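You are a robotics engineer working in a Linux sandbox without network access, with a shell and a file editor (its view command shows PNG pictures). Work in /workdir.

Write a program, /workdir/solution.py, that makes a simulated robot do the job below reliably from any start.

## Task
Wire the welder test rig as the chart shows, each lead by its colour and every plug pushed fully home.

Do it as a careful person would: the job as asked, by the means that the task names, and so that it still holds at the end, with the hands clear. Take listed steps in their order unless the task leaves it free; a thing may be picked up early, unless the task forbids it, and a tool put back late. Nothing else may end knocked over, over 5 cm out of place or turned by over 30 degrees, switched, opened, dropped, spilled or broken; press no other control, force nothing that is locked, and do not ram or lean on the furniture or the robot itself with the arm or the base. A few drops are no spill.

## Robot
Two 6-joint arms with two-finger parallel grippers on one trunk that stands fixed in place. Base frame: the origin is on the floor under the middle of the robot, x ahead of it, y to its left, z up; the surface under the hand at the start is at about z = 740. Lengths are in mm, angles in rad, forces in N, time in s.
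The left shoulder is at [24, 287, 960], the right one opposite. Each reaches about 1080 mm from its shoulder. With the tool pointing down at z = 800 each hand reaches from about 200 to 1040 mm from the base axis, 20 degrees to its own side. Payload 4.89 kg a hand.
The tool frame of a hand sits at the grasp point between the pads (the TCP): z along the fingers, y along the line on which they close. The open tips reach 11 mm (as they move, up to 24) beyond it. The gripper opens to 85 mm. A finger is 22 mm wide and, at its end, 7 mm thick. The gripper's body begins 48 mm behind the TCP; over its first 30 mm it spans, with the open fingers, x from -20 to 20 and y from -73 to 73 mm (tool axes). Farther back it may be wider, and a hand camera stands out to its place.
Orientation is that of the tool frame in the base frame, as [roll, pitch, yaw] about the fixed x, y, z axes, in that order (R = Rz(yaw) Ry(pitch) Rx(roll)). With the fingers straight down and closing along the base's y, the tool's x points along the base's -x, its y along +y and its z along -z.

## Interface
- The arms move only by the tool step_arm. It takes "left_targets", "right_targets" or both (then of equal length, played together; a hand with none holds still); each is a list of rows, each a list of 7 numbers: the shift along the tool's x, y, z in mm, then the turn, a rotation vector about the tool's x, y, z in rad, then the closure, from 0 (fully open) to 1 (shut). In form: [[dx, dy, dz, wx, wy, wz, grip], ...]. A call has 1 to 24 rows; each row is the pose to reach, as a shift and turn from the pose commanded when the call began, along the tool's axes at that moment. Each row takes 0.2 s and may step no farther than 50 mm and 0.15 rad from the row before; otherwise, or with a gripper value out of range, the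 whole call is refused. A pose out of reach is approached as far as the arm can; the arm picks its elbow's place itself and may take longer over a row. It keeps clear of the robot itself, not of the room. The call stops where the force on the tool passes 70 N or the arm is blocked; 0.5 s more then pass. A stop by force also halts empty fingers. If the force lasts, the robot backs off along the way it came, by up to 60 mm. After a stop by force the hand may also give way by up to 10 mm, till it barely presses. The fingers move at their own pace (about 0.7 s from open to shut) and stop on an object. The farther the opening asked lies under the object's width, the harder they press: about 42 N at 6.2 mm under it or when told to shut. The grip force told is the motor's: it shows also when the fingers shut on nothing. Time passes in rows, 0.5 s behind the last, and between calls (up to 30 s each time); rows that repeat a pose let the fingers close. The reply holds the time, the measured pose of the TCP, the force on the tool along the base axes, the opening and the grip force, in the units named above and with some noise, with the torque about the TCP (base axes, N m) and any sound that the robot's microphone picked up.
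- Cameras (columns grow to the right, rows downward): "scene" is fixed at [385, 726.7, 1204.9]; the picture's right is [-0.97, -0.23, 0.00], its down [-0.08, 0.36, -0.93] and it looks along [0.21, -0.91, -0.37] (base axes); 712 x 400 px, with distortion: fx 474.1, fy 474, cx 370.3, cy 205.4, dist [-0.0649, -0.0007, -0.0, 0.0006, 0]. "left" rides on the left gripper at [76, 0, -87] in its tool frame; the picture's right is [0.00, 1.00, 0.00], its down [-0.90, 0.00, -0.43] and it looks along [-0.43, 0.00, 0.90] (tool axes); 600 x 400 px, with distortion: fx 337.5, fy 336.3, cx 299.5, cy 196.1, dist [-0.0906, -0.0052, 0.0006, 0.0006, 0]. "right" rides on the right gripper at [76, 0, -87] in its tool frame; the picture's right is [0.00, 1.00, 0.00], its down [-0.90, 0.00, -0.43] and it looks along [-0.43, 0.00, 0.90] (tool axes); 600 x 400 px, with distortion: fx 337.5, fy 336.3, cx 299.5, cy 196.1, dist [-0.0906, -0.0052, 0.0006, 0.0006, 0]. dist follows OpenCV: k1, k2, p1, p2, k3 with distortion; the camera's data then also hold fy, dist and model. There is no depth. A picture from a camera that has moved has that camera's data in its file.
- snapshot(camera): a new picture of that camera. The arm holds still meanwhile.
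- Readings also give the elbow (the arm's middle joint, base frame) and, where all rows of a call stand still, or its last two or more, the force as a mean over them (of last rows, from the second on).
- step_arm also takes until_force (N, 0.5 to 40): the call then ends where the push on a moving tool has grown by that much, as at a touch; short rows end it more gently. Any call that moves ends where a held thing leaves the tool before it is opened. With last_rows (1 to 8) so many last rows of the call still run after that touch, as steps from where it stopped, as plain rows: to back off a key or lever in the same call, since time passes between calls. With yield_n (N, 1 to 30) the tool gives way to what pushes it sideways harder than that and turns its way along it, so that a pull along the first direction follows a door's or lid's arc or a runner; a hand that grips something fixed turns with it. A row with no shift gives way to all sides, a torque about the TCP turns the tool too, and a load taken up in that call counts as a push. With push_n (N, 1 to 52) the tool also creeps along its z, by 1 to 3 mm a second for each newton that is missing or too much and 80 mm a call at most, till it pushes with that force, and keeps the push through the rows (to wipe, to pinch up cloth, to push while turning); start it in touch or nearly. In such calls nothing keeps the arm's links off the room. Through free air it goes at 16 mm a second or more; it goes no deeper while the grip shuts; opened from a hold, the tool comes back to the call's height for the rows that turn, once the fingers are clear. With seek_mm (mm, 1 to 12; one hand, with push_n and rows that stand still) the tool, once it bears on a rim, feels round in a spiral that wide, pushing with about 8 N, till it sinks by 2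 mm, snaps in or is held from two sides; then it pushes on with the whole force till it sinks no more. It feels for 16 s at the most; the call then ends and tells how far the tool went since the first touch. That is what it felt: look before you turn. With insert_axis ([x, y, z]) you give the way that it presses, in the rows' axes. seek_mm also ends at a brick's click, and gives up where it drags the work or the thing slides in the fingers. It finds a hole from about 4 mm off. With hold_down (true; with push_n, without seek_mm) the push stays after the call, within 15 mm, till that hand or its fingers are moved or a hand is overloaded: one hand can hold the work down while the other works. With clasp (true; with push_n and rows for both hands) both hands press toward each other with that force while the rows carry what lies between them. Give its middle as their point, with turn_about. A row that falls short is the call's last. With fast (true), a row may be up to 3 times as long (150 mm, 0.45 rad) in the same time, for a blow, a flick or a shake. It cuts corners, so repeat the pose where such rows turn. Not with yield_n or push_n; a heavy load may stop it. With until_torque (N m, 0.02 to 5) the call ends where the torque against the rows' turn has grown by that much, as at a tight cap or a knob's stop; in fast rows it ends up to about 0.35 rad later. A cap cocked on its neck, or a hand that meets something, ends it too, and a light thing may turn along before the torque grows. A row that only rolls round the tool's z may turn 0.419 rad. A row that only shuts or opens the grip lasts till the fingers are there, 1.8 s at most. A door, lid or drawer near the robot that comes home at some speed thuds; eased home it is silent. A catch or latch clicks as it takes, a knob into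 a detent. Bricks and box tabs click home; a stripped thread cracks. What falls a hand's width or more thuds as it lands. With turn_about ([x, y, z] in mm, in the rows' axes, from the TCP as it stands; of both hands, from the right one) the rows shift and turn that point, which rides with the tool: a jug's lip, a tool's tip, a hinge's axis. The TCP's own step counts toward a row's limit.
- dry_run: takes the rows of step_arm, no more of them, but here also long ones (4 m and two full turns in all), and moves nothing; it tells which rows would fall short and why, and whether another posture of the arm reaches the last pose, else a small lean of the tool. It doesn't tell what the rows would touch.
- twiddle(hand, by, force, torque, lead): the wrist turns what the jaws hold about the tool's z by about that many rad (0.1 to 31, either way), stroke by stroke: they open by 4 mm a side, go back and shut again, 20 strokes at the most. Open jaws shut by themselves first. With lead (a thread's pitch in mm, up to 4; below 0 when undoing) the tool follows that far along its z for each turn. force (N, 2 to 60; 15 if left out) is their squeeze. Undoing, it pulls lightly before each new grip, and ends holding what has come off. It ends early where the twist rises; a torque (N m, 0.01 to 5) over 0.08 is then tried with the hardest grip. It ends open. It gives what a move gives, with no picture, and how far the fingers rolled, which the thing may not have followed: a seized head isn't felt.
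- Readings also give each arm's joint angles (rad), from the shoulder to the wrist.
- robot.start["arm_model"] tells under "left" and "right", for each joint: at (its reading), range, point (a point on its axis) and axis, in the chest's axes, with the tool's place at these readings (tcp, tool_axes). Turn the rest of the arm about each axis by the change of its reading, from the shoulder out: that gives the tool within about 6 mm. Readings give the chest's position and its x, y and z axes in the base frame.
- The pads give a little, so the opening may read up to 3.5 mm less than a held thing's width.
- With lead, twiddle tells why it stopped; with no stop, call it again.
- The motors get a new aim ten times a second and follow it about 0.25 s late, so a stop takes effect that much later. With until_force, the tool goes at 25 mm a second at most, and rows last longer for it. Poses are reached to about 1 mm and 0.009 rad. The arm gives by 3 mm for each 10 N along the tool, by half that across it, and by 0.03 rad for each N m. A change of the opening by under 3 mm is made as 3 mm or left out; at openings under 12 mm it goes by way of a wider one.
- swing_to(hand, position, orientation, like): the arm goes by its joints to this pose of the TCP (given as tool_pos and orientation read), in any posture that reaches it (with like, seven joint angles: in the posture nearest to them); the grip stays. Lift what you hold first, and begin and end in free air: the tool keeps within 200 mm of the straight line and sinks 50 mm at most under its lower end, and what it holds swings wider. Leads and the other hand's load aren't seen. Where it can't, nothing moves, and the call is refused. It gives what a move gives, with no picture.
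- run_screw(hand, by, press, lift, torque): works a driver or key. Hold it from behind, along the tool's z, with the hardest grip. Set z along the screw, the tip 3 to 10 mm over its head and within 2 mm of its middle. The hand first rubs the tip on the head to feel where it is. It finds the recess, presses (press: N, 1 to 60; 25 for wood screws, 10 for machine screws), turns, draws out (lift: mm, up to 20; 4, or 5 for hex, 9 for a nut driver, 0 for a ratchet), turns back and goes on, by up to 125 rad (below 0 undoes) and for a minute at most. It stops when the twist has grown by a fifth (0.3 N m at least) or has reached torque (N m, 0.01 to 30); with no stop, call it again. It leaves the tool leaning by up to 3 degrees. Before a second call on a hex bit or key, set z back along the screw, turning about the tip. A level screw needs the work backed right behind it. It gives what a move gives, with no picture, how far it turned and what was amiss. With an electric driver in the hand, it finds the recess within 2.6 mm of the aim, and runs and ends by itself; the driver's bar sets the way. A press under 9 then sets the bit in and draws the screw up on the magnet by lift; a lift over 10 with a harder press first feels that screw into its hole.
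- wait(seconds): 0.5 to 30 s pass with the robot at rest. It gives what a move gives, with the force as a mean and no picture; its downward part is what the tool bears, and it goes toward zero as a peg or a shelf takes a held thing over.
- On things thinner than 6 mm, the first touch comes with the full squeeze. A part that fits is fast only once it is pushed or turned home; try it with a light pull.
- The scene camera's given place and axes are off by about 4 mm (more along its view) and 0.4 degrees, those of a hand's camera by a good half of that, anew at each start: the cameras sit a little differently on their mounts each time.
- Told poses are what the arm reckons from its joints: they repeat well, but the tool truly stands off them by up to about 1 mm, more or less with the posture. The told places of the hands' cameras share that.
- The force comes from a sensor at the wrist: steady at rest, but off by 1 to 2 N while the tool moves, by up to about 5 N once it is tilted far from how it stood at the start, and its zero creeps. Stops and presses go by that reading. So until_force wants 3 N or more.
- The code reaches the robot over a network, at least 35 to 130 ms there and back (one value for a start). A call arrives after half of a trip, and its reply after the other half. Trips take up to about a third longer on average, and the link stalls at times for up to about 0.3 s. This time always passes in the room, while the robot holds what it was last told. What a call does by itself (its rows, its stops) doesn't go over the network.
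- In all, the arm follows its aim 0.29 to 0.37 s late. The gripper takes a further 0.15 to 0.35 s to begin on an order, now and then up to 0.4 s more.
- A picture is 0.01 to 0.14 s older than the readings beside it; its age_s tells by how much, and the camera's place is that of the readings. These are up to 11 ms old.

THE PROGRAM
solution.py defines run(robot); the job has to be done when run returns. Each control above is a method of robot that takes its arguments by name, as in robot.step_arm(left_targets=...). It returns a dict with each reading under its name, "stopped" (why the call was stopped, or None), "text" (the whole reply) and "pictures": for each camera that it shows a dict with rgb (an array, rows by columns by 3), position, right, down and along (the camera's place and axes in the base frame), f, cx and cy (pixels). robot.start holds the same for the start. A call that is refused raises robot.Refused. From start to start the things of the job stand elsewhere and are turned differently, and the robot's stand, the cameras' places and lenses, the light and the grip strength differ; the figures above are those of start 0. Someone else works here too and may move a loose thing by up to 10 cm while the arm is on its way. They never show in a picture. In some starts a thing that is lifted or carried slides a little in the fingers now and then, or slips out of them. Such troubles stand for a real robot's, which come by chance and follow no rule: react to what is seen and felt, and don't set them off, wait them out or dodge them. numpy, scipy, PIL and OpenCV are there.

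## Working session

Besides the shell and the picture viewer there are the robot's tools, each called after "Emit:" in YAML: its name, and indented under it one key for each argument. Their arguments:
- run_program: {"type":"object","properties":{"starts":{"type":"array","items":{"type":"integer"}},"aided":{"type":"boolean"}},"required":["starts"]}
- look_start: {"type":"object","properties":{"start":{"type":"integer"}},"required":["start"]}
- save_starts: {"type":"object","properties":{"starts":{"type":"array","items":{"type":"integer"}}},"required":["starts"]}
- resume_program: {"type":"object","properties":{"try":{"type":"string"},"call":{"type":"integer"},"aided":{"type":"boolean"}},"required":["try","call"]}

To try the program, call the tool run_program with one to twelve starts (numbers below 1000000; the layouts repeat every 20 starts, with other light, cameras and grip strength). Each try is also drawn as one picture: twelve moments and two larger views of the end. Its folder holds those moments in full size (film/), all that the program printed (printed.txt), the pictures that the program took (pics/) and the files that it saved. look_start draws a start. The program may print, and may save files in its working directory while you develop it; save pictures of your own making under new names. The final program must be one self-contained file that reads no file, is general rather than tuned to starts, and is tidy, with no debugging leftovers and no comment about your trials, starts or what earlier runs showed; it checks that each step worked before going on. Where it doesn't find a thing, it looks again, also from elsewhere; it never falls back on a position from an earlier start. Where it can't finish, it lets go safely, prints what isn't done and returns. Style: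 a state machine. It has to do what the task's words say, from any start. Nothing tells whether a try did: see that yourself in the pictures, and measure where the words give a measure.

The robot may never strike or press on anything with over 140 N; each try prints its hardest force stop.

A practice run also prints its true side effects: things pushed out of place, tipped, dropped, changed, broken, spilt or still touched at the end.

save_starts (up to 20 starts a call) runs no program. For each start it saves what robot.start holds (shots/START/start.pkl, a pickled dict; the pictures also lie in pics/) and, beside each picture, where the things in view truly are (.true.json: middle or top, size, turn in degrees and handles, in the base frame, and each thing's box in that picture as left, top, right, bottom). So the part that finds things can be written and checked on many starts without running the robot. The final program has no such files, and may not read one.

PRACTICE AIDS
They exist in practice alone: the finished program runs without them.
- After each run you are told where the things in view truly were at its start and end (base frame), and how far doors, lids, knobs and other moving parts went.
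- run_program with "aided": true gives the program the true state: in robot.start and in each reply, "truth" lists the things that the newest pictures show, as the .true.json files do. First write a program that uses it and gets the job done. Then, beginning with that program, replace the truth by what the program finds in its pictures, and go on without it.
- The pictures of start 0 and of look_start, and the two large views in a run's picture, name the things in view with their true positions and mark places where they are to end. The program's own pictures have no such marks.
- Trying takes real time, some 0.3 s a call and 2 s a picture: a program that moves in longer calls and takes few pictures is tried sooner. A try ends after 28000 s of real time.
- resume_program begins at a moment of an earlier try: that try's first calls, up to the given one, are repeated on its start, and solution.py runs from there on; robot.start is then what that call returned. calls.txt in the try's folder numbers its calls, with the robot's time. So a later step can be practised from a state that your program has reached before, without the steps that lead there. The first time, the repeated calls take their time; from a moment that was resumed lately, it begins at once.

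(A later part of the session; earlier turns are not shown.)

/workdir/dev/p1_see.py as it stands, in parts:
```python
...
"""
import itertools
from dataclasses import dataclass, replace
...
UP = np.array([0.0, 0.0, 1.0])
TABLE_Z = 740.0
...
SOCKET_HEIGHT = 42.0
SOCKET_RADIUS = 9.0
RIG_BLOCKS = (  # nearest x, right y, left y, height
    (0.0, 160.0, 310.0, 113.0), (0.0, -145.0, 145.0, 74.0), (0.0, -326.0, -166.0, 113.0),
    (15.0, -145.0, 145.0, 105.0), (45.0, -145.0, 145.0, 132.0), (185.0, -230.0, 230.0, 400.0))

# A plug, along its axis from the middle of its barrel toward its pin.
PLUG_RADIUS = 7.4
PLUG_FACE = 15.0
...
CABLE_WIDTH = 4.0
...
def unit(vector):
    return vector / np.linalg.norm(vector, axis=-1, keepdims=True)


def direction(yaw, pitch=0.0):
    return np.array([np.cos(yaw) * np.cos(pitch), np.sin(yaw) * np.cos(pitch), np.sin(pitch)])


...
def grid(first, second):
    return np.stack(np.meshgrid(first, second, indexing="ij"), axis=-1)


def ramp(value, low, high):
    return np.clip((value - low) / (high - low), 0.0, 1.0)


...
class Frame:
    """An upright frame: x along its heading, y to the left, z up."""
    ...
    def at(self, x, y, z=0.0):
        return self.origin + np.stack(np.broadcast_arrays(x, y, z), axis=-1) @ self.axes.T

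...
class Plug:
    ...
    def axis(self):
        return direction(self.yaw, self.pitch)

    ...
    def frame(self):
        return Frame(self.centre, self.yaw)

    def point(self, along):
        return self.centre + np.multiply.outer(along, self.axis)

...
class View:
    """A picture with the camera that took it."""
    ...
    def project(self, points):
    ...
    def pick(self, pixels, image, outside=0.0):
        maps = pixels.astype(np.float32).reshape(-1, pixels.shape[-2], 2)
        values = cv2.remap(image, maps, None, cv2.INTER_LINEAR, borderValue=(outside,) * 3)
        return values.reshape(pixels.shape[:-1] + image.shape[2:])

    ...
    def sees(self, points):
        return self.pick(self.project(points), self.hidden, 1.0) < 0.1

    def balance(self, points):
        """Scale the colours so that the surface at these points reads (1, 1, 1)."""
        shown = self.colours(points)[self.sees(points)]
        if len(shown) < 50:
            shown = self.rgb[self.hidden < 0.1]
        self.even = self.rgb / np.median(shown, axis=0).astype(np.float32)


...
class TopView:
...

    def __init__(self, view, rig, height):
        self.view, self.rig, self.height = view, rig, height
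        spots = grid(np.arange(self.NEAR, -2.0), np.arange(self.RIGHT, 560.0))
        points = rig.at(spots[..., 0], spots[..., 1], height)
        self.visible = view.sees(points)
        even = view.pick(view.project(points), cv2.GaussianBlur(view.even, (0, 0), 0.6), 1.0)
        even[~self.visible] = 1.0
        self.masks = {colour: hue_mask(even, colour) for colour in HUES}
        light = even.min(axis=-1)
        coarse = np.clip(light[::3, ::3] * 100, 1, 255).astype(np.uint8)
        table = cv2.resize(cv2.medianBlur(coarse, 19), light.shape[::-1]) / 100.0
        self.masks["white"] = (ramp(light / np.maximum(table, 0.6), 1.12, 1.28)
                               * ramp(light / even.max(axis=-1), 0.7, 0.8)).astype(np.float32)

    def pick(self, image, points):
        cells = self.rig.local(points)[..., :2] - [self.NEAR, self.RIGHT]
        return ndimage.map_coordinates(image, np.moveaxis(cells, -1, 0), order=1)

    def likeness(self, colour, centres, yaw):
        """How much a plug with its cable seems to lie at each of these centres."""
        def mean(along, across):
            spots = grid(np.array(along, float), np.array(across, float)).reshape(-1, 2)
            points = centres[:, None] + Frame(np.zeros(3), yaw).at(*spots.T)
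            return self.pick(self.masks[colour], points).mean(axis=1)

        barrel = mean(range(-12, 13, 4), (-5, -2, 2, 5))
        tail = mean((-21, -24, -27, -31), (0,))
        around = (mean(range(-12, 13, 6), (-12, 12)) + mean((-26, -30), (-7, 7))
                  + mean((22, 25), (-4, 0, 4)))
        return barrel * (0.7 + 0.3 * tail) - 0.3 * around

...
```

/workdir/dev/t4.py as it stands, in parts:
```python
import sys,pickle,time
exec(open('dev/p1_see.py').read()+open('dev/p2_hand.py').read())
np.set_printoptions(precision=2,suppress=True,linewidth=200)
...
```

View /workdir/start0/pics/000_scene.png

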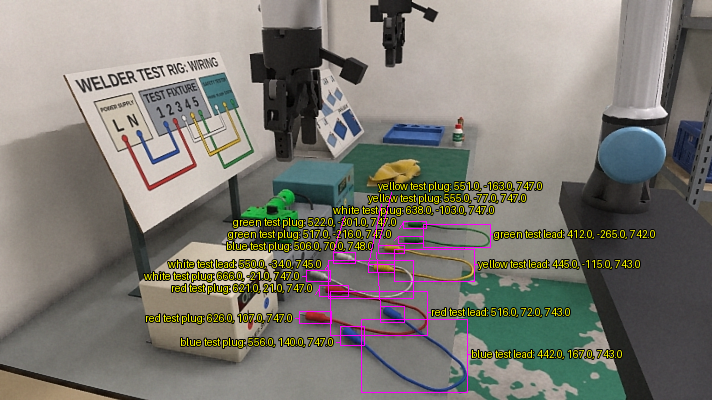

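View /workdir/start0/pics/000_left.png

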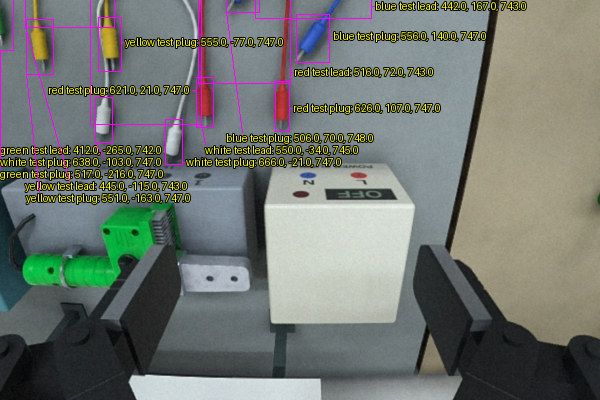

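```bash
cd /workdir && cat > dev/lay.py <<'EOF'
import json,glob,numpy as np
np.set_printoptions(precision=0,suppress=True,linewidth=200)
for s in range(20):
    th={}
    allt=[]
    for f in glob.glob(f'shots/{s}/pics/*.true.json'):
        for t in json.load(open(f))['things']:
            allt.append(t)
    names=set(t['name'] for t in allt)
    if s==0: print(names)
    pl={}
    for t in allt:
        if 'plug' in t['name']:
            pl[(t['name'].split()[0],tuple(t['centre']))]=t
    oth={t['name']:t for t in allt if 'plug' not in t['name'] and 'lead' not in t['name']}
    print(s,{k:v.get('centre') for k,v in oth.items()})
    print('   ',' '.join(f"{k[0][0]}({k[1][0]:.0f},{k[1][1]:.0f},{k[1][2]:.0f},{v['yaw']+90:.0f})" for k,v in sorted(pl.items())))
EOF
python3 dev/lay.py; cat runs/008_start22/calls.txt | head -30
```

```text
{'green test lead', 'red test plug', 'green test plug', 'blue test lead', 'red test lead', 'yellow test lead', 'yellow test plug', 'white test lead', 'white test plug', 'blue test plug'}
0 {}
    b(506,70,748,-35) b(556,140,747,-35) g(517,-216,747,3) g(522,-301,747,3) r(621,21,747,-4) r(626,107,747,-4) w(638,-103,747,-19) w(666,-21,747,-19) y(551,-163,747,-3) y(555,-77,747,-3)
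1 {}
    b(638,279,747,12) b(656,195,747,12) g(552,-227,747,11) g(568,-310,747,11) r(613,102,747,6) r(622,16,747,6) w(691,-42,747,3) w(696,-128,747,3) y(583,-66,748,4) y(590,-152,747,5)
2 {}
    b(592,127,747,-27) b(631,204,747,-27) g(619,-390,747,14) g(640,-473,747,14) r(526,-127,747,-4) r(528,-41,748,-4) w(620,-102,747,-6) w(629,-17,747,-6) y(606,-202,747,3) y(612,-287,747,3)
3 {'cotton wiping cloth': [723.0, -673.0, 758.0]}
    b(705,159,747,14) b(726,76,747,14) g(637,-274,747,18) g(663,-356,747,18) r(657,-72,747,-8) r(669,12,747,-8) w(743,16,747,1) w(745,-70,747,1) y(712,-229,747,-5) y(720,-143,747,-5)
4 {}
    b(734,207,747,-30) b(777,282,747,-30) g(693,-182,747,4) g(699,-268,747,4) r(666,0,748,-14) r(701,86,747,-10) w(748,-56,747,-17) w(774,26,747,-19) y(779,-191,747,-8) y(791,-106,747,-8)
5 {}
    b(727,223,747,-18) b(753,305,747,-18) g(675,-369,747,-18) g(685,-300,747,-17) r(763,-21,747,-2) r(766,65,747,-2) w(676,8,748,18) w(702,-74,747,17) y(726,-151,747,-9) y(732,-232,747,-10)
6 {}
    b(624,253,747,-4) b(630,339,747,-4) g(636,-233,747,14) g(656,-316,747,14) r(654,209,747,19) r(682,127,747,19) w(620,79,747,3) w(624,-7,747,2) y(615,-58,747,-3) y(620,28,747,-3)
7 {}
    b(654,188,747,11) b(670,104,748,11) g(684,-234,747,-23) g(710,-157,747,-23) r(774,157,747,9) r(786,72,747,9) w(800,-52,747,-4) w(807,34,747,-4) y(768,-198,747,0) y(768,-112,747,0)
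8 {}
    b(721,153,747,-39) b(775,221,747,-39) g(823,-310,747,9) g(835,-395,747,9) r(781,14,747,24) r(817,-63,747,23) w(807,-113,747,3) w(818,-25,747,5) y(744,-160,747,32) y(789,-234,747,32)
9 {'knurled nut': [650.0, 665.0, 746.0]}
    b(604,258,747,-4) b(610,343,747,-4) g(674,-317,747,-11) g(691,-233,747,-11) r(649,128,747,-13) r(668,212,747,-13) w(663,-1,747,-4) w(669,85,747,-4) y(645,-165,747,-29) y(688,-90,747,-29)
10 {}
    b(638,79,747,-6) b(646,164,747,-6) g(694,-212,747,1) g(696,-298,747,1) r(624,-59,748,-11) r(639,25,747,-10) w(711,-30,747,7) w(720,-116,747,7) y(715,-73,747,14) y(737,-156,747,14)
11 {}
    b(698,431,747,19) b(725,350,747,19) g(642,-246,747,-8) g(654,-161,747,-8) r(732,249,747,18) r(758,167,747,18) w(674,135,747,0) w(675,49,747,0) y(727,-88,747,-10) y(741,-3,747,-10)
12 {'cotton wiping cloth': [623.0, -623.0, 758.0]}
    b(536,188,747,2) b(537,97,747,0) g(567,-270,747,34) g(615,-341,747,34) r(622,68,747,-12) r(640,152,747,-12) w(602,-65,747,-18) w(629,17,747,-18) y(555,-197,747,-15) y(577,-114,747,-15)
13 {}
    b(545,222,748,-11) b(563,305,747,-12) g(663,-194,747,17) g(688,-276,747,17) r(622,175,747,-18) r(649,257,747,-18) w(698,195,747,9) w(712,111,747,9) y(672,-44,747,-23) y(705,35,747,-23)
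14 {}
    b(736,191,747,24) b(771,112,747,24) g(766,-403,747,10) g(780,-488,747,10) r(792,63,747,2) r(795,-22,747,2) w(769,-161,747,-20) w(801,-80,747,-19) y(691,-194,747,-21) y(718,-131,747,-23)
15 {'cotton wiping cloth': [623.0, -673.0, 758.0]}
    b(584,149,747,-22) b(616,228,747,-22) g(548,-295,747,33) g(595,-367,747,33) r(571,-76,747,-5) r(578,10,747,-5) w(568,-110,747,-1) w(570,-24,747,0) y(624,-318,747,-4) y(629,-232,747,-4)
16 {'knurled nut': [700.0, 615.0, 746.0]}
    b(642,125,747,-32) b(687,199,747,-32) g(650,-327,747,-15) g(672,-244,747,-15) r(613,56,747,21) r(643,-24,747,21) w(715,-27,747,-30) w(759,47,747,-30) y(708,-176,747,-11) y(724,-91,747,-11)
17 {}
    b(700,411,747,20) b(730,330,747,20) g(761,-153,747,17) g(785,-236,747,17) r(748,248,747,8) r(759,163,747,8) w(762,113,747,29) w(803,38,747,29) y(670,84,747,21) y(701,5,748,20)
18 {}
    b(619,325,747,11) b(635,241,747,11) g(694,-282,747,-17) g(719,-200,747,-17) r(695,191,747,5) r(703,106,747,5) w(662,-24,748,-17) w(685,60,747,-16) y(678,-146,747,-32) y(723,-73,747,-31)
19 {'cotton wiping cloth': [623.0, -623.0, 758.0]}
    b(571,323,747,4) b(577,237,747,4) g(574,-246,747,11) g(590,-330,747,11) r(569,148,747,23) r(602,69,747,23) w(639,-66,747,-11) w(656,18,747,-11) y(521,-36,747,12) y(539,-120,747,12)
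1 1.7 s step_arm
2 3.4 s step_arm
3 3.5 s snapshot
4 3.6 s snapshot
5 6.2 s step_arm
6 8.3 s step_arm
7 8.4 s snapshot
8 10.3 s step_arm
9 10.4 s snapshot
10 13.3 s step_arm
11 13.4 s snapshot
12 15.5 s step_arm
13 15.6 s snapshot
14 17.7 s step_arm
15 17.8 s snapshot
16 19.1 s step_arm
17 19.2 s snapshot
18 20.7 s step_arm
19 20.8 s snapshot
20 22.8 s step_arm
21 22.8 s snapshot
22 25.8 s step_arm
23 25.8 s snapshot
24 29.8 s step_arm
25 32.3 s step_arm
26 32.3 s snapshot
27 34.3 s step_arm
28 34.4 s snapshot
29 37.3 s step_arm
30 37.3 s snapshot
```

```bash
cd /workdir && cat dev/mont.py; python3 -c "
import pickle
for r in ('003','004','005'):
    S=pickle.load(open(f'runs/{r}_start0/shots.pkl','rb'))
    print(r,[(i,x[0],x[2].round().tolist()) for i,x in enumerate(S)])
"; ls runs/005_start0/film runs/006_start0/film
```

```text
import pickle,cv2,numpy as np,sys
S=pickle.load(open(sys.argv[1]+'/shots.pkl','rb'))
idx=eval(sys.argv[2]) if len(sys.argv)>2 else range(len(S))
ims=[S[i][1]['rgb'][:,:600,::-1].copy() for i in idx]
for i,im in zip(idx,ims): cv2.putText(im,str(i),(5,25),0,1,(0,0,255),2)
while len(ims)%3: ims.append(ims[0]*0)
cv2.imwrite('tmp/a.png',np.vstack([np.hstack(ims[j:j+3]) for j in range(0,len(ims),3)]))
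runs/005_start0/film:
00_0s.png
01_6s.png
02_11s.png
03_11s.png
04_17s.png
05_23s.png
06_34s.png
07_39s.png
08_44s.png
09_44s.png
10_51s.png
11_56s.png

runs/006_start0/film:
00_26s.png
01_36s.png
02_48s.png
03_64s.png
04_75s.png
05_86s.png
06_98s.png
07_109s.png
08_122s.png
09_145s.png
10_162s.png
11_179s.pngTraceback (most recent call last):
  File "<string>", line 5, in <module>
    print(r,[(i,x[0],x[2].round().tolist()) for i,x in enumerate(S)])
                     ^^^^^^^^^^
AttributeError: 'NoneType' object has no attribute 'round'
```

View /workdir/runs/005_start0/film.png

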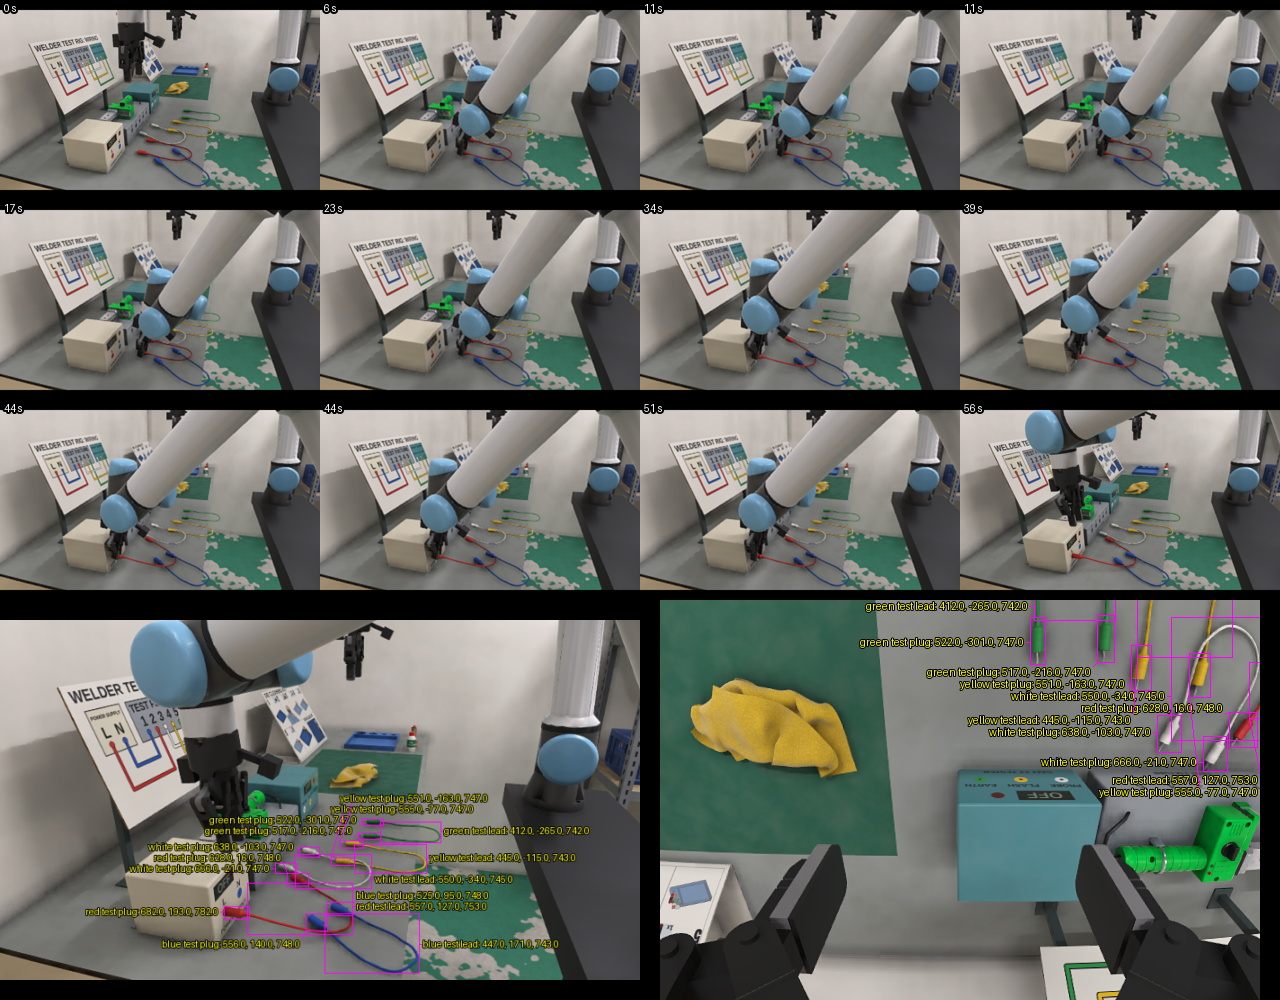

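```bash
cd /workdir && python3 -c "
import pickle
for r in ('003','004','005'):
    S=pickle.load(open(f'runs/{r}_start0/shots.pkl','rb'))
    print(r,[(i,x[0],None if x[2] is None else x[2].round().tolist()) for i,x in enumerate(S)])
"; python3 dev/mont.py runs/004_start0
```

```text
003 [(0, 'left', None), (1, 'left', None), (2, 'left', None), (3, 'left', None), (4, 'left', None), (5, 'left', None), (6, 'left', None), (7, 'left', None), (8, 'left', None), (9, 'left', None), (10, 'left', None), (11, 'right', None), (12, 'right', None), (13, 'scene', None)]
004 [(0, 'left', [620.0, 107.0, 827.0]), (1, 'left', [620.0, 107.0, 775.0]), (2, 'left', [620.0, 107.0, 766.0]), (3, 'left', [620.0, 107.0, 766.0]), (4, 'left', [620.0, 107.0, 806.0]), (5, 'left', [641.0, 194.0, 799.0]), (6, 'left', [656.0, 194.0, 799.0]), (7, 'scene', [656.0, 194.0, 799.0]), (8, 'left', [686.0, 194.0, 799.0]), (9, 'left', [658.0, 193.0, 854.0]), (10, 'left', [670.0, 194.0, 930.0])]
005 [(0, 'left', [660.0, 194.0, 799.0]), (1, 'left', [686.0, 193.0, 802.0]), (2, 'left', [666.0, 193.0, 862.0]), (3, 'left', [670.0, 194.0, 930.0])]
```

View /workdir/tmp/a.png

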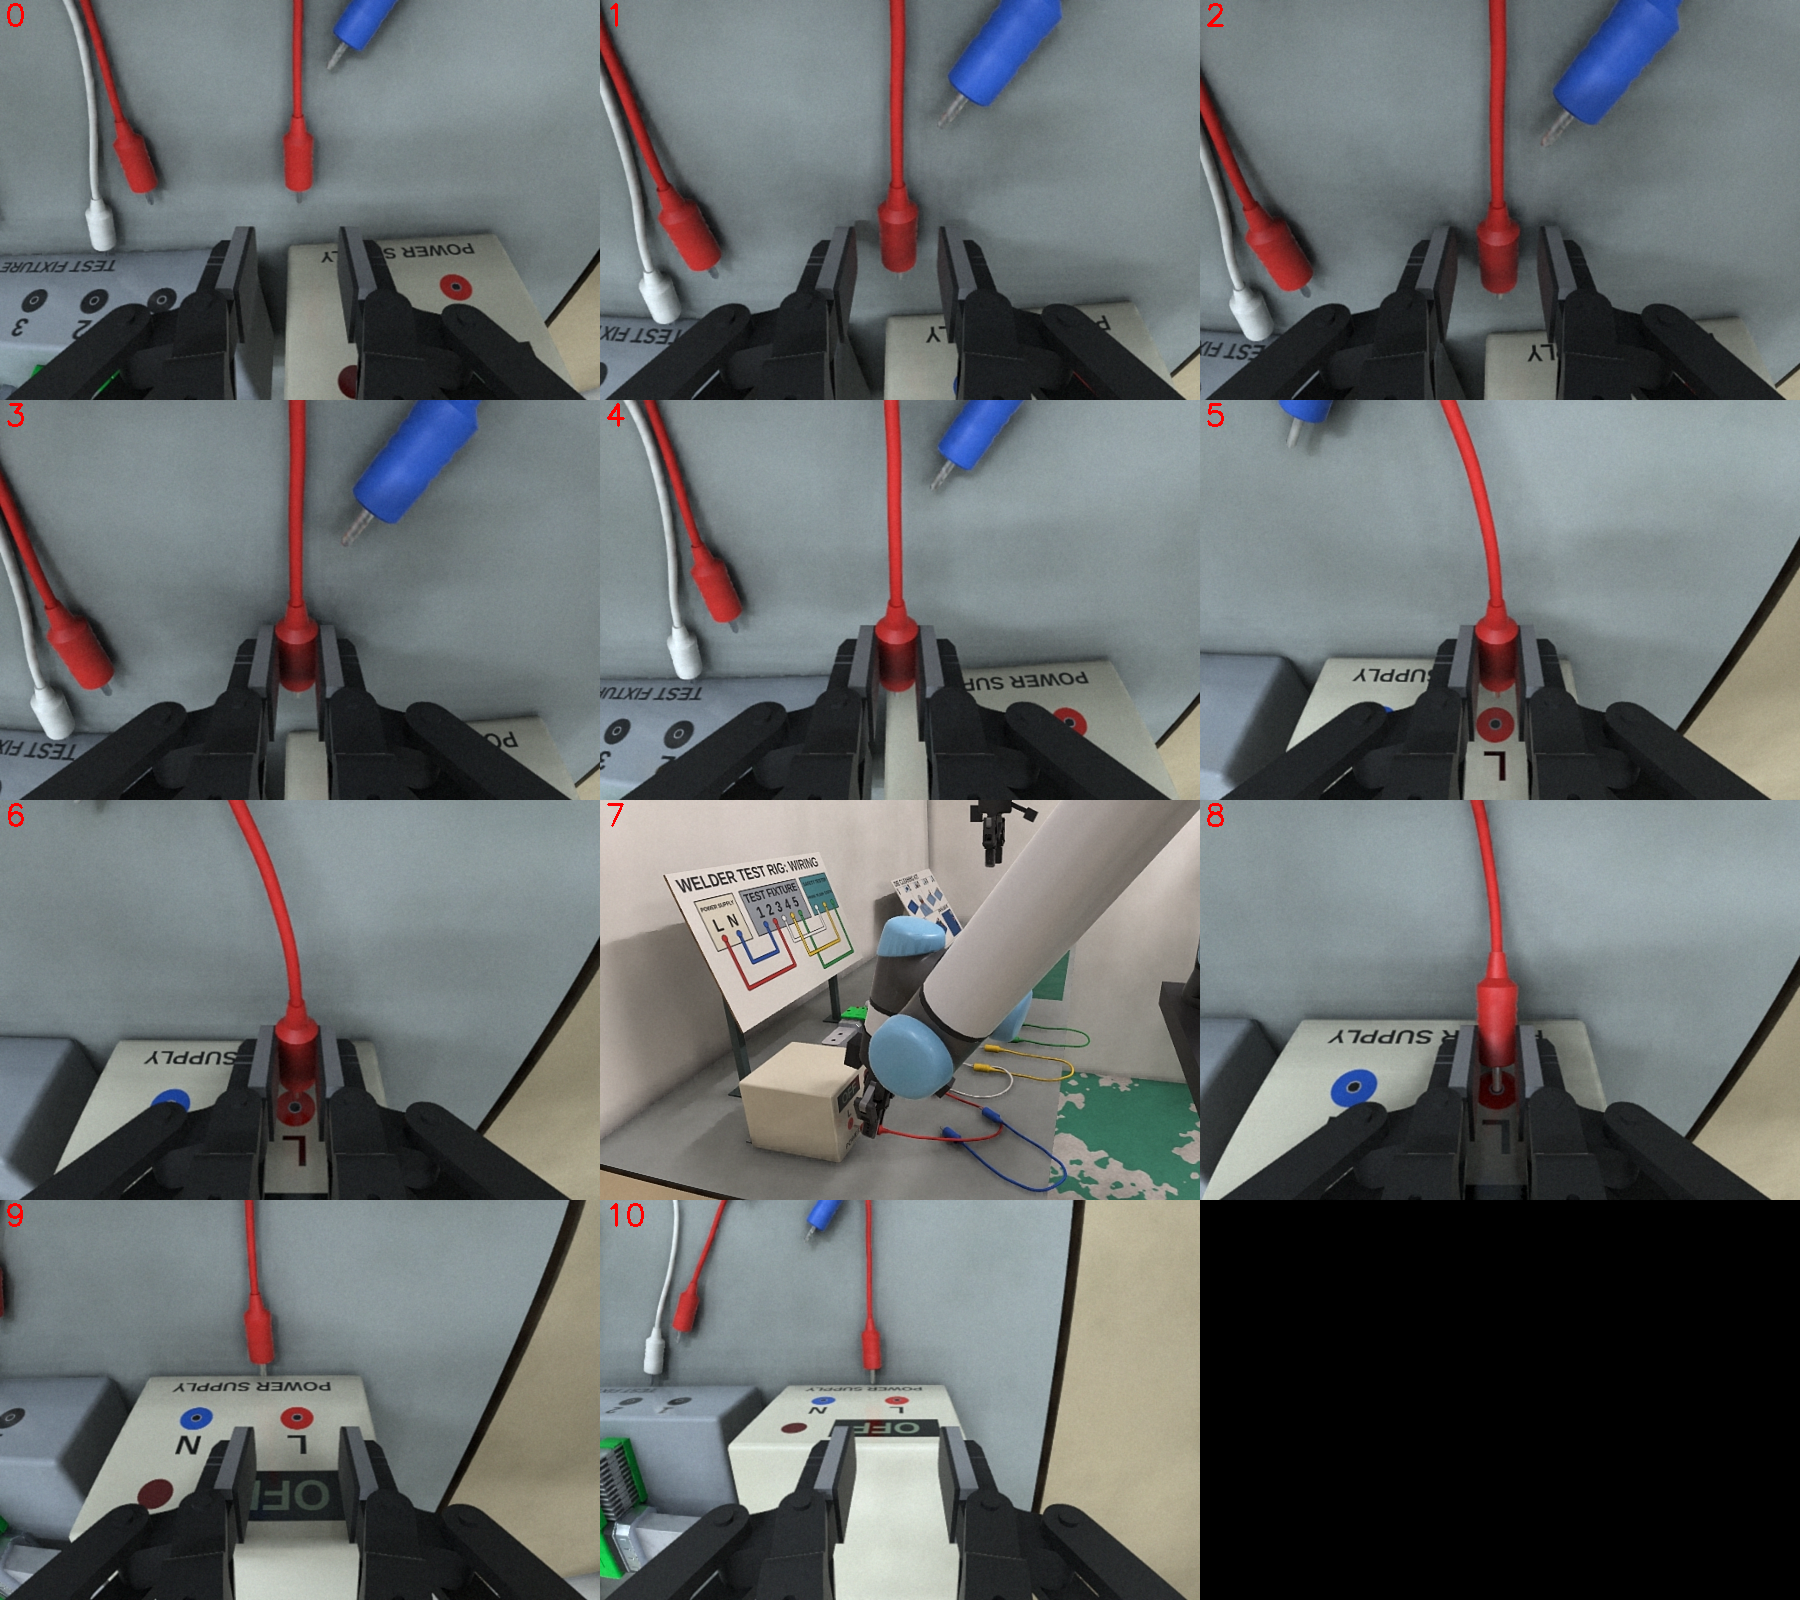

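```bash
cd /workdir && python3 - <<'EOF'
import re
s=open('dev/p1_see.py').read()
old=s[s.index("RIG_BLOCKS = ("):s.index("# A plug, along its axis")]
s=s.replace(old,'''RIG_BLOCKS = (  # nearest x, right y, left y and height of the boxes, the welder and the chart
    (0.0, -345.0, 330.0, 113.0), (45.0, -145.0, 145.0, 135.0), (185.0, -230.0, 230.0, 400.0))

''')
old=s[s.index("    def pick(self, image, points):\n        cells"):s.index("    def likeness")]
s=s.replace(old,'''    def pick(self, image, points):
        eye, points = self.rig.local(self.view.position), self.rig.local(points)
        level = eye + (points - eye) * (self.height - eye[2]) / (points[..., 2:] - eye[2])
        cells = level[..., :2] - [self.NEAR, self.RIGHT]
        return ndimage.map_coordinates(image, np.moveaxis(cells, -1, 0), order=1)

''')
old=s[s.index("    def __init__(self, view, rig, height):"):s.index("        self.visible = view.sees(points)")]
s=s.replace(old,'''    def __init__(self, view, rig):
        self.view, self.rig, self.height = view, rig, PLUG_RADIUS
        spots = grid(np.arange(self.NEAR, -2.0), np.arange(self.RIGHT, 560.0))
        points = rig.at(spots[..., 0], spots[..., 1], self.height)
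''')
s=s.replace('''        self.visible = view.sees(points)
        even = view.pick''','''        self.visible = view.sees(points)
        even = view.pick''')
open('dev/p1_see.py','w').write(s)
EOF
cat > dev/p2_hand.py <<'EOF'


# ---------------------------------------------------------------- gripper

FULL_OPENING = 85.0
FINGER_TIP = 23.6  # beyond the TCP, at the small openings used on plugs and cables
# Cuts through a finger: distance from its tip, half its width, its thickness.
FINGER = ((0.0, 11.0, 7.5), (12.0, 11.0, 9.0), (18.0, 11.5, 13.0), (37.0, 14.0, 21.0),
          (48.0, 19.0, 33.0), (70.0, 20.0, 44.0))
FINGER_SLOT = 42.0  # how far from the tips the fingers leave room between them
# Balls that enclose the camera and the wrist: middle in the tool frame, radius.
HAND_BALLS = np.array([(80.0, 0, -95, 25), (0, 0, -95, 42), (0, 0, -140, 45), (0, 0, -190, 50),
                       (0, 0, -250, 70)])


def tool_axes(yaw, tilt):
    """Fingers down, their tips leaning ahead by tilt toward the heading yaw."""
    return Rotation.from_euler("ZY", [yaw, -tilt]).as_matrix() @ np.diag([-1.0, 1.0, -1.0])


def finger_corners(width):
    """The corners of both fingers' cuts in the tool frame: finger, cut, corner, xyz."""
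    tip = FINGER_TIP - 13.0 * max(width - 15.0, 0.0) ** 2 / 70.0 ** 2
    return np.array([[[(x, side * y, tip - back) for x in (-half, half)
                       for y in (width / 2, width / 2 + thick)]
                      for back, half, thick in FINGER] for side in (1, -1)])


def box_gap(*beyond):
    """The distance to a box, from how far a point lies beyond its sides along each axis."""
    beyond = np.array(np.broadcast_arrays(*beyond))
    return np.linalg.norm(np.maximum(beyond, 0), axis=0) + np.minimum(beyond.max(axis=0), 0)


def rig_gap(rig, position, axes, opening):
    """How far a hand in this pose keeps from the rig."""
    corners = finger_corners(opening)
    corners = np.concatenate([corners, (corners[:, 1:] + corners[:, :-1]) / 2], axis=1)
    balls = np.vstack([np.pad(corners.reshape(-1, 3), ((0, 0), (0, 1))), HAND_BALLS])
    x, y, z = rig.local(position + balls[:, :3] @ axes.T).T
    return min(np.min(box_gap(near - x, np.maximum(right - y, y - left), z - top) - balls[:, 3])
               for near, right, left, top in RIG_BLOCKS)


def ball_gaps(balls, position, axes, opening, closed):
    """How far each ball (x, y, z, radius) keeps from a hand that closes in this pose."""
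    local = (balls[:, :3] - position) @ axes
    across, aside, back = np.abs(local[:, 0]), np.abs(local[:, 1]), FINGER_TIP - local[:, 2]
    cuts, halves, thicknesses = np.array(FINGER).T
    outside = aside - opening / 2 - np.interp(back, cuts, thicknesses)
    between = np.minimum(closed / 2 - aside, FINGER_SLOT - back)
    fingers = box_gap(across - np.interp(back, cuts, halves), np.maximum(outside, between), -back)
    camera = np.linalg.norm(local - HAND_BALLS[0, :3], axis=1) - HAND_BALLS[0, 3]
    return np.minimum(fingers, camera) - balls[:, 3]


class Hand:
    """One arm with its gripper and camera."""

    def __init__(self, robot, name):
        self.robot, self.name = robot, name
        self.side = 1.0 if name == "left" else -1.0
        self.reply = robot.start
        self.aim, self.aim_axes = self.position, self.axes
        self.opening = FULL_OPENING
        self.camera = (robot.start["pictures"][name]["position"] - self.position) @ self.axes
        self.mount = np.zeros(6)
        self.rig, self.sockets = None, None
        self.heard = ""

    def reading(self, name):
        return np.array(self.reply[f"{self.name}_{name}"], float)

    @property
    def position(self):
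        return self.reading("tool_pos")

    @property
    def axes(self):
        return Rotation.from_euler("xyz", self.reading("orientation")).as_matrix()

    @property
    def force(self):
        return self.reading("contact_force")

    @property
    def width(self):
        return float(self.reading("gripper_width"))

    def targets(self, rows):
        closure = 1.0 - self.opening / FULL_OPENING
        return {f"{self.name}_targets": [[*map(float, row), closure] for row in rows]}

    def row(self, position, axes):
        turn = Rotation.from_matrix(self.aim_axes.T @ axes).as_rotvec()
        return np.concatenate([(position - self.aim) @ self.aim_axes, turn])

    def step(self, rows, **options):
        """Play rows from the commanded pose. Returns whether they ran to their end."""
        self.reply = self.robot.step_arm(**self.targets(rows), **options)
        self.heard += "".join(line for line in self.reply["text"].splitlines()
                              if line.startswith("heard"))
        if self.reply["stopped"] or "commanded pose is now" in self.reply["text"]:
            self.aim, self.aim_axes = self.position, self.axes
            return False
        self.aim = self.aim + self.aim_axes @ rows[-1][:3]
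        self.aim_axes = self.aim_axes @ Rotation.from_rotvec(rows[-1][3:]).as_matrix()
        return True

    def move(self, position, axes=None, opening=None, stride=40.0, settle=0, **options):
        """Go straight to a pose. Returns whether nothing stopped the hand."""
        axes = self.aim_axes if axes is None else axes
        self.opening = self.opening if opening is None else opening
        while True:
            whole = self.row(position, axes)
            count = int(max(np.linalg.norm(whole[:3]) / stride, np.linalg.norm(whole[3:]) / 0.13)) + 1
            rows = [whole * (k + 1) / count for k in range(count)] + [whole] * settle
            if not self.step(rows[:24], **options):
                return False
            if len(rows) <= 24:
                return True

    def grip(self, opening):
        self.move(self.aim, opening=opening, settle=4)

    def travel(self, position, axes, opening):
        """Take the empty hand to a pose, over the rig and its plugs where they are in the way."""
        start, start_axes, turn = self.aim, self.aim_axes, self.row(position, axes)[3:]

        def free(rise):
            for share in np.linspace(0.1, 0.9, 9):
                place = start + share * (position - start) + rise * UP
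                turned = start_axes @ Rotation.from_rotvec(share * turn).as_matrix()
                if (rig_gap(self.rig, place, turned, max(opening, self.opening)) < 10.0
                        or place[2] < TABLE_Z + SOCKET_HEIGHT + FINGER_TIP + 15.0):
                    return False
            return True

        rise = next(filter(free, (0.0, 30.0, 60.0)), 100.0)
        if rise and not (self.move(start + rise * UP)
                         and self.move(position + rise * UP, axes, opening)):
            return False
        return self.move(position, axes, opening, settle=1)

    def park(self):
        spot = np.array([450.0, self.side * 480.0, 1080.0])
        if np.linalg.norm(self.aim - spot) > 5.0:
            self.travel(spot, tool_axes(0.0, 0.0), FULL_OPENING)

    def look(self):
        """A new picture, with the part that the fingers hide marked."""
        picture = self.robot.snapshot(camera=self.name)["pictures"][self.name]
        view = View(picture, self.position + self.axes @ self.camera, self.mount)
        corners = view.project(self.position + finger_corners(self.width) @ self.axes.T)
        for finger in corners:
            for cuts in zip(finger, finger[1:]):
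                hull = cv2.convexHull(np.concatenate(cuts).round().astype(np.int32))
                cv2.fillConvexPoly(view.hidden, hull, 1.0)
        if self.rig:
            table = grid(np.arange(-280.0, -5.0, 6.0), np.arange(-400.0, 380.0, 6.0))
            view.balance(self.rig.at(table[..., 0], table[..., 1]))
        return view

    def look_from(self, x, y, z, yaw, tilt):
        """A picture with the camera at this place of the rig's frame."""
        axes = tool_axes(self.rig.heading + yaw, tilt)
        self.travel(self.rig.at(x, y, z) - axes @ self.camera, axes, FULL_OPENING)
        return self.look()

    def look_at(self, target, yaw, tilt):
        """A picture of the target from as near as the rig allows."""
        axes = tool_axes(self.rig.heading + yaw, tilt)
        sight = axes @ unit(np.array([-0.3, 0.0, 1.0]))
        for distance in np.arange(180.0, 400.0, 10.0):
            position = target - distance * sight - axes @ self.camera
            if (rig_gap(self.rig, position, axes, FULL_OPENING) > 15.0
                    and position[2] > TABLE_Z + 90.0):
                break
        self.travel(position, axes, FULL_OPENING)
        return self.look()
EOF
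cat > dev/p3_plan.py <<'EOF'


# ---------------------------------------------------------------- planning

NO_BALLS = np.zeros((0, 4))
NO_WAY = 12.0  # the cost from which on a grasp is not tried


@dataclass
class Clutter:
    """What lies around a grasp, as rows of x, y, z and radius."""
    seated: np.ndarray
    loose: np.ndarray
    cables: np.ndarray


@dataclass
class Grasp:
    position: np.ndarray
    axes: np.ndarray
    opening: float
    cost: float


def plug_balls(plugs):
    along = np.array([-25.0, -19, -12, -6, 0, 6, 11, 20, 26])
    radii = [3.0, 4.5] + [PLUG_RADIUS] * 5 + [2.0] * 2
    return np.vstack([NO_BALLS] + [np.column_stack([plug.point(along), radii]) for plug in plugs])


def cable_balls(plug, tops):
    """The cables that lie beside the plug or across it, as the best placed views show them."""
    spots = grid(np.arange(-34.0, 23.0, 2.0), np.arange(-32.0, 33.0, 2.0)).reshape(-1, 2)
    points = plug.frame.at(*spots.T, TABLE_Z + CABLE_WIDTH / 2 - plug.centre[2])
    ridge = plug.point(np.arange(-14.0, 14.0)) + PLUG_RADIUS * UP
    tops = [top for top in tops if top.view.sees(plug.point(np.array([-20.0, 20.0]))).all()]
    balls = [NO_BALLS]
    for side in (1.0, -1.0) if tops else ():
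        ideal = unit(plug.frame.axes @ [0.0, 0.3 * side, 1.0])
        top = max(tops, key=lambda top: unit(top.view.position - plug.centre) @ ideal)
        sight = unit(points - top.view.position)
        normal = unit(np.cross(sight, plug.axis))
        behind_plug = np.abs(np.sum((points - plug.centre) * normal, axis=1)) < PLUG_RADIUS + 2.0
        for colour, mask in top.masks.items():
            own = colour == plug.colour
            found = (top.pick(mask, points) > 0.6) & (side * spots[:, 1] > 0) & ~(own & behind_plug)
            draped = not own and np.sum(top.pick(mask, ridge) > 0.6) >= 2
            height = 2 * PLUG_RADIUS if draped else CABLE_WIDTH / 2
            balls.append(np.pad(points[found] + height * UP, ((0, 0), (0, 1))))
    return np.vstack(balls)


def finger_drop(tilt):
    """How far below the TCP the lowest corner of a finger is."""
    return FINGER_TIP * np.cos(tilt) + FINGER[0][1] * abs(np.sin(tilt))


def crowding(rig, clutter, position, axes, opening, closed):
    """The cost of what the hand would come near or touch in closing at this pose."""
    def nearest(balls):
        return ball_gaps(balls, position, axes, opening, closed).min(initial=50.0)

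    cables = ball_gaps(clutter.cables, position, axes, opening, closed - CABLE_WIDTH)
    return (np.interp(rig_gap(rig, position, axes, opening), (2.0, 3.0, 7.0), (NO_WAY, 2.0, 0.0))
            + np.interp(nearest(clutter.seated), (0.0, 1.5, 6.0), (NO_WAY, 2.5, 0.0))
            + np.interp(nearest(clutter.loose), (-2.5, 0.0, 3.0), (NO_WAY, 2.0, 0.0))
            + min(0.5 * np.sum(ramp(cables, 0.6, -0.2)), 7.0))


def grasps(plug, floor):
    """Ways to take the plug by its barrel with the fingertips above the floor, best first."""
    half = FINGER[0][1]
    found = []
    for lean, rise, setback in itertools.product((0.18, 0.26, 0.38, 0.5, 0.6), (1.0, 4.8),
                                                 (3.5, 7.0, 11.0, 15.0)):
        tilt = lean + plug.pitch
        height = floor + rise + finger_drop(tilt) - plug.centre[2]
        ahead = PLUG_FACE - setback - FINGER_TIP * np.sin(tilt) - half * np.cos(tilt)
        along = np.arange(-PLUG_FACE, PLUG_FACE, 0.5)
        pad = (np.outer(along, direction(0.0, plug.pitch)) - [ahead, 0, height]) @ tool_axes(0.0, tilt)
        held = 0.5 * np.sum((np.abs(pad[:, 0]) < half) & (pad[:, 2] < FINGER_TIP - 0.3))
        weak = np.interp(held, (7.0, 10.0, 15.0, 21.0), (NO_WAY, 3.5, 1.0, 0.0))
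        for turn, (opening, aside) in itertools.product(
                (0.0, 0.2, -0.2), ((28.0, 0.0), (23.0, 0.0), (19.0, 0.0), (24.0, 2.5), (24.0, -2.5))):
            play = opening / 2 - PLUG_RADIUS - abs(aside) - half * abs(np.sin(turn))
            cost = (weak + np.interp(play, (1.0, 2.0, 6.5), (NO_WAY, 1.0, 0.0)) + 4.0 * abs(turn)
                    + 0.1 * abs(aside) + 2.0 * abs(lean - 0.26) + 0.1 * (rise - 1.0))
            if cost < NO_WAY:
                position = Frame(plug.centre, plug.yaw + turn).at(ahead, aside, height)
                found.append(Grasp(position, tool_axes(plug.yaw + turn, tilt), opening, cost))
    return sorted(found, key=lambda grasp: grasp.cost)


def best_grasp(candidates, rig, clutter, closed=2 * PLUG_RADIUS):
    """The candidate of least cost among this clutter. Its cost is NO_WAY if none will do."""
    best = Grasp(None, None, 0.0, NO_WAY)
    for grasp in candidates:
        if grasp.cost >= best.cost:
            break
        cost = grasp.cost + crowding(rig, clutter, grasp.position, grasp.axes, grasp.opening, closed)
        if cost < best.cost:
            best = replace(grasp, cost=cost)
    return best


def opening_costs(harm):
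    """For each move, the least harm in all if it comes first.

    harm[i, j] is what move j adds to the cost of move i if it is made before it.
    """
    count = len(harm)

    @functools.cache
    def total(first, later):
        return (sum(harm[other, first] for other in later)
                + min((total(other, later - {other}) for other in later), default=0.0))

    return np.array([total(first, frozenset(range(count)) - {first}) for first in range(count)])


def trace_cable(plug, top):
    """Points along the plug's cable, from the plug on, as far as the view shows it."""
    points, yaw, hidden = [plug.point(-22.0)], plug.yaw + np.pi, 0
    points[0][2] = top.rig.origin[2] + CABLE_WIDTH
    while len(points) < 45 and hidden < 5:
        yaws = yaw + np.linspace(-0.3, 0.3, 13)
        rays = np.array([direction(way) for way in yaws])
        ahead = points[-1] + rays[:, None] * np.arange(3.0, 16.0, 2.0)[:, None]
        scores = top.pick(top.masks[plug.colour], ahead).mean(axis=1)
        hidden = hidden + 1 if scores.max() < 0.3 else 0
        if not hidden:
            yaw = np.average(yaws, weights=np.clip(scores - 0.8 * scores.max(), 0, None))
        points.append(points[-1] + 4.0 * direction(yaw))
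    return np.array(points[:len(points) - hidden])
EOF
sed -i 's/^import itertools/import functools\nimport itertools/' dev/p1_see.py; head -16 dev/p1_see.py
```

```text
"""Wire the welder test rig as its chart shows.

The program finds the rig, reads the chart and measures the sockets with the hand cameras.
A state machine then takes one plug after the other: choose, inspect, grasp, carry, aim,
insert, release. Each step is checked by sight, force or sound, and a failed check leads to
a state that puts it right. Lengths are in mm, angles in rad and forces in N.
"""
import functools
import itertools
from dataclasses import dataclass, replace
from enum import Enum, auto

import cv2
import numpy as np
from scipy import ndimage
from scipy.optimize import least_squares
```

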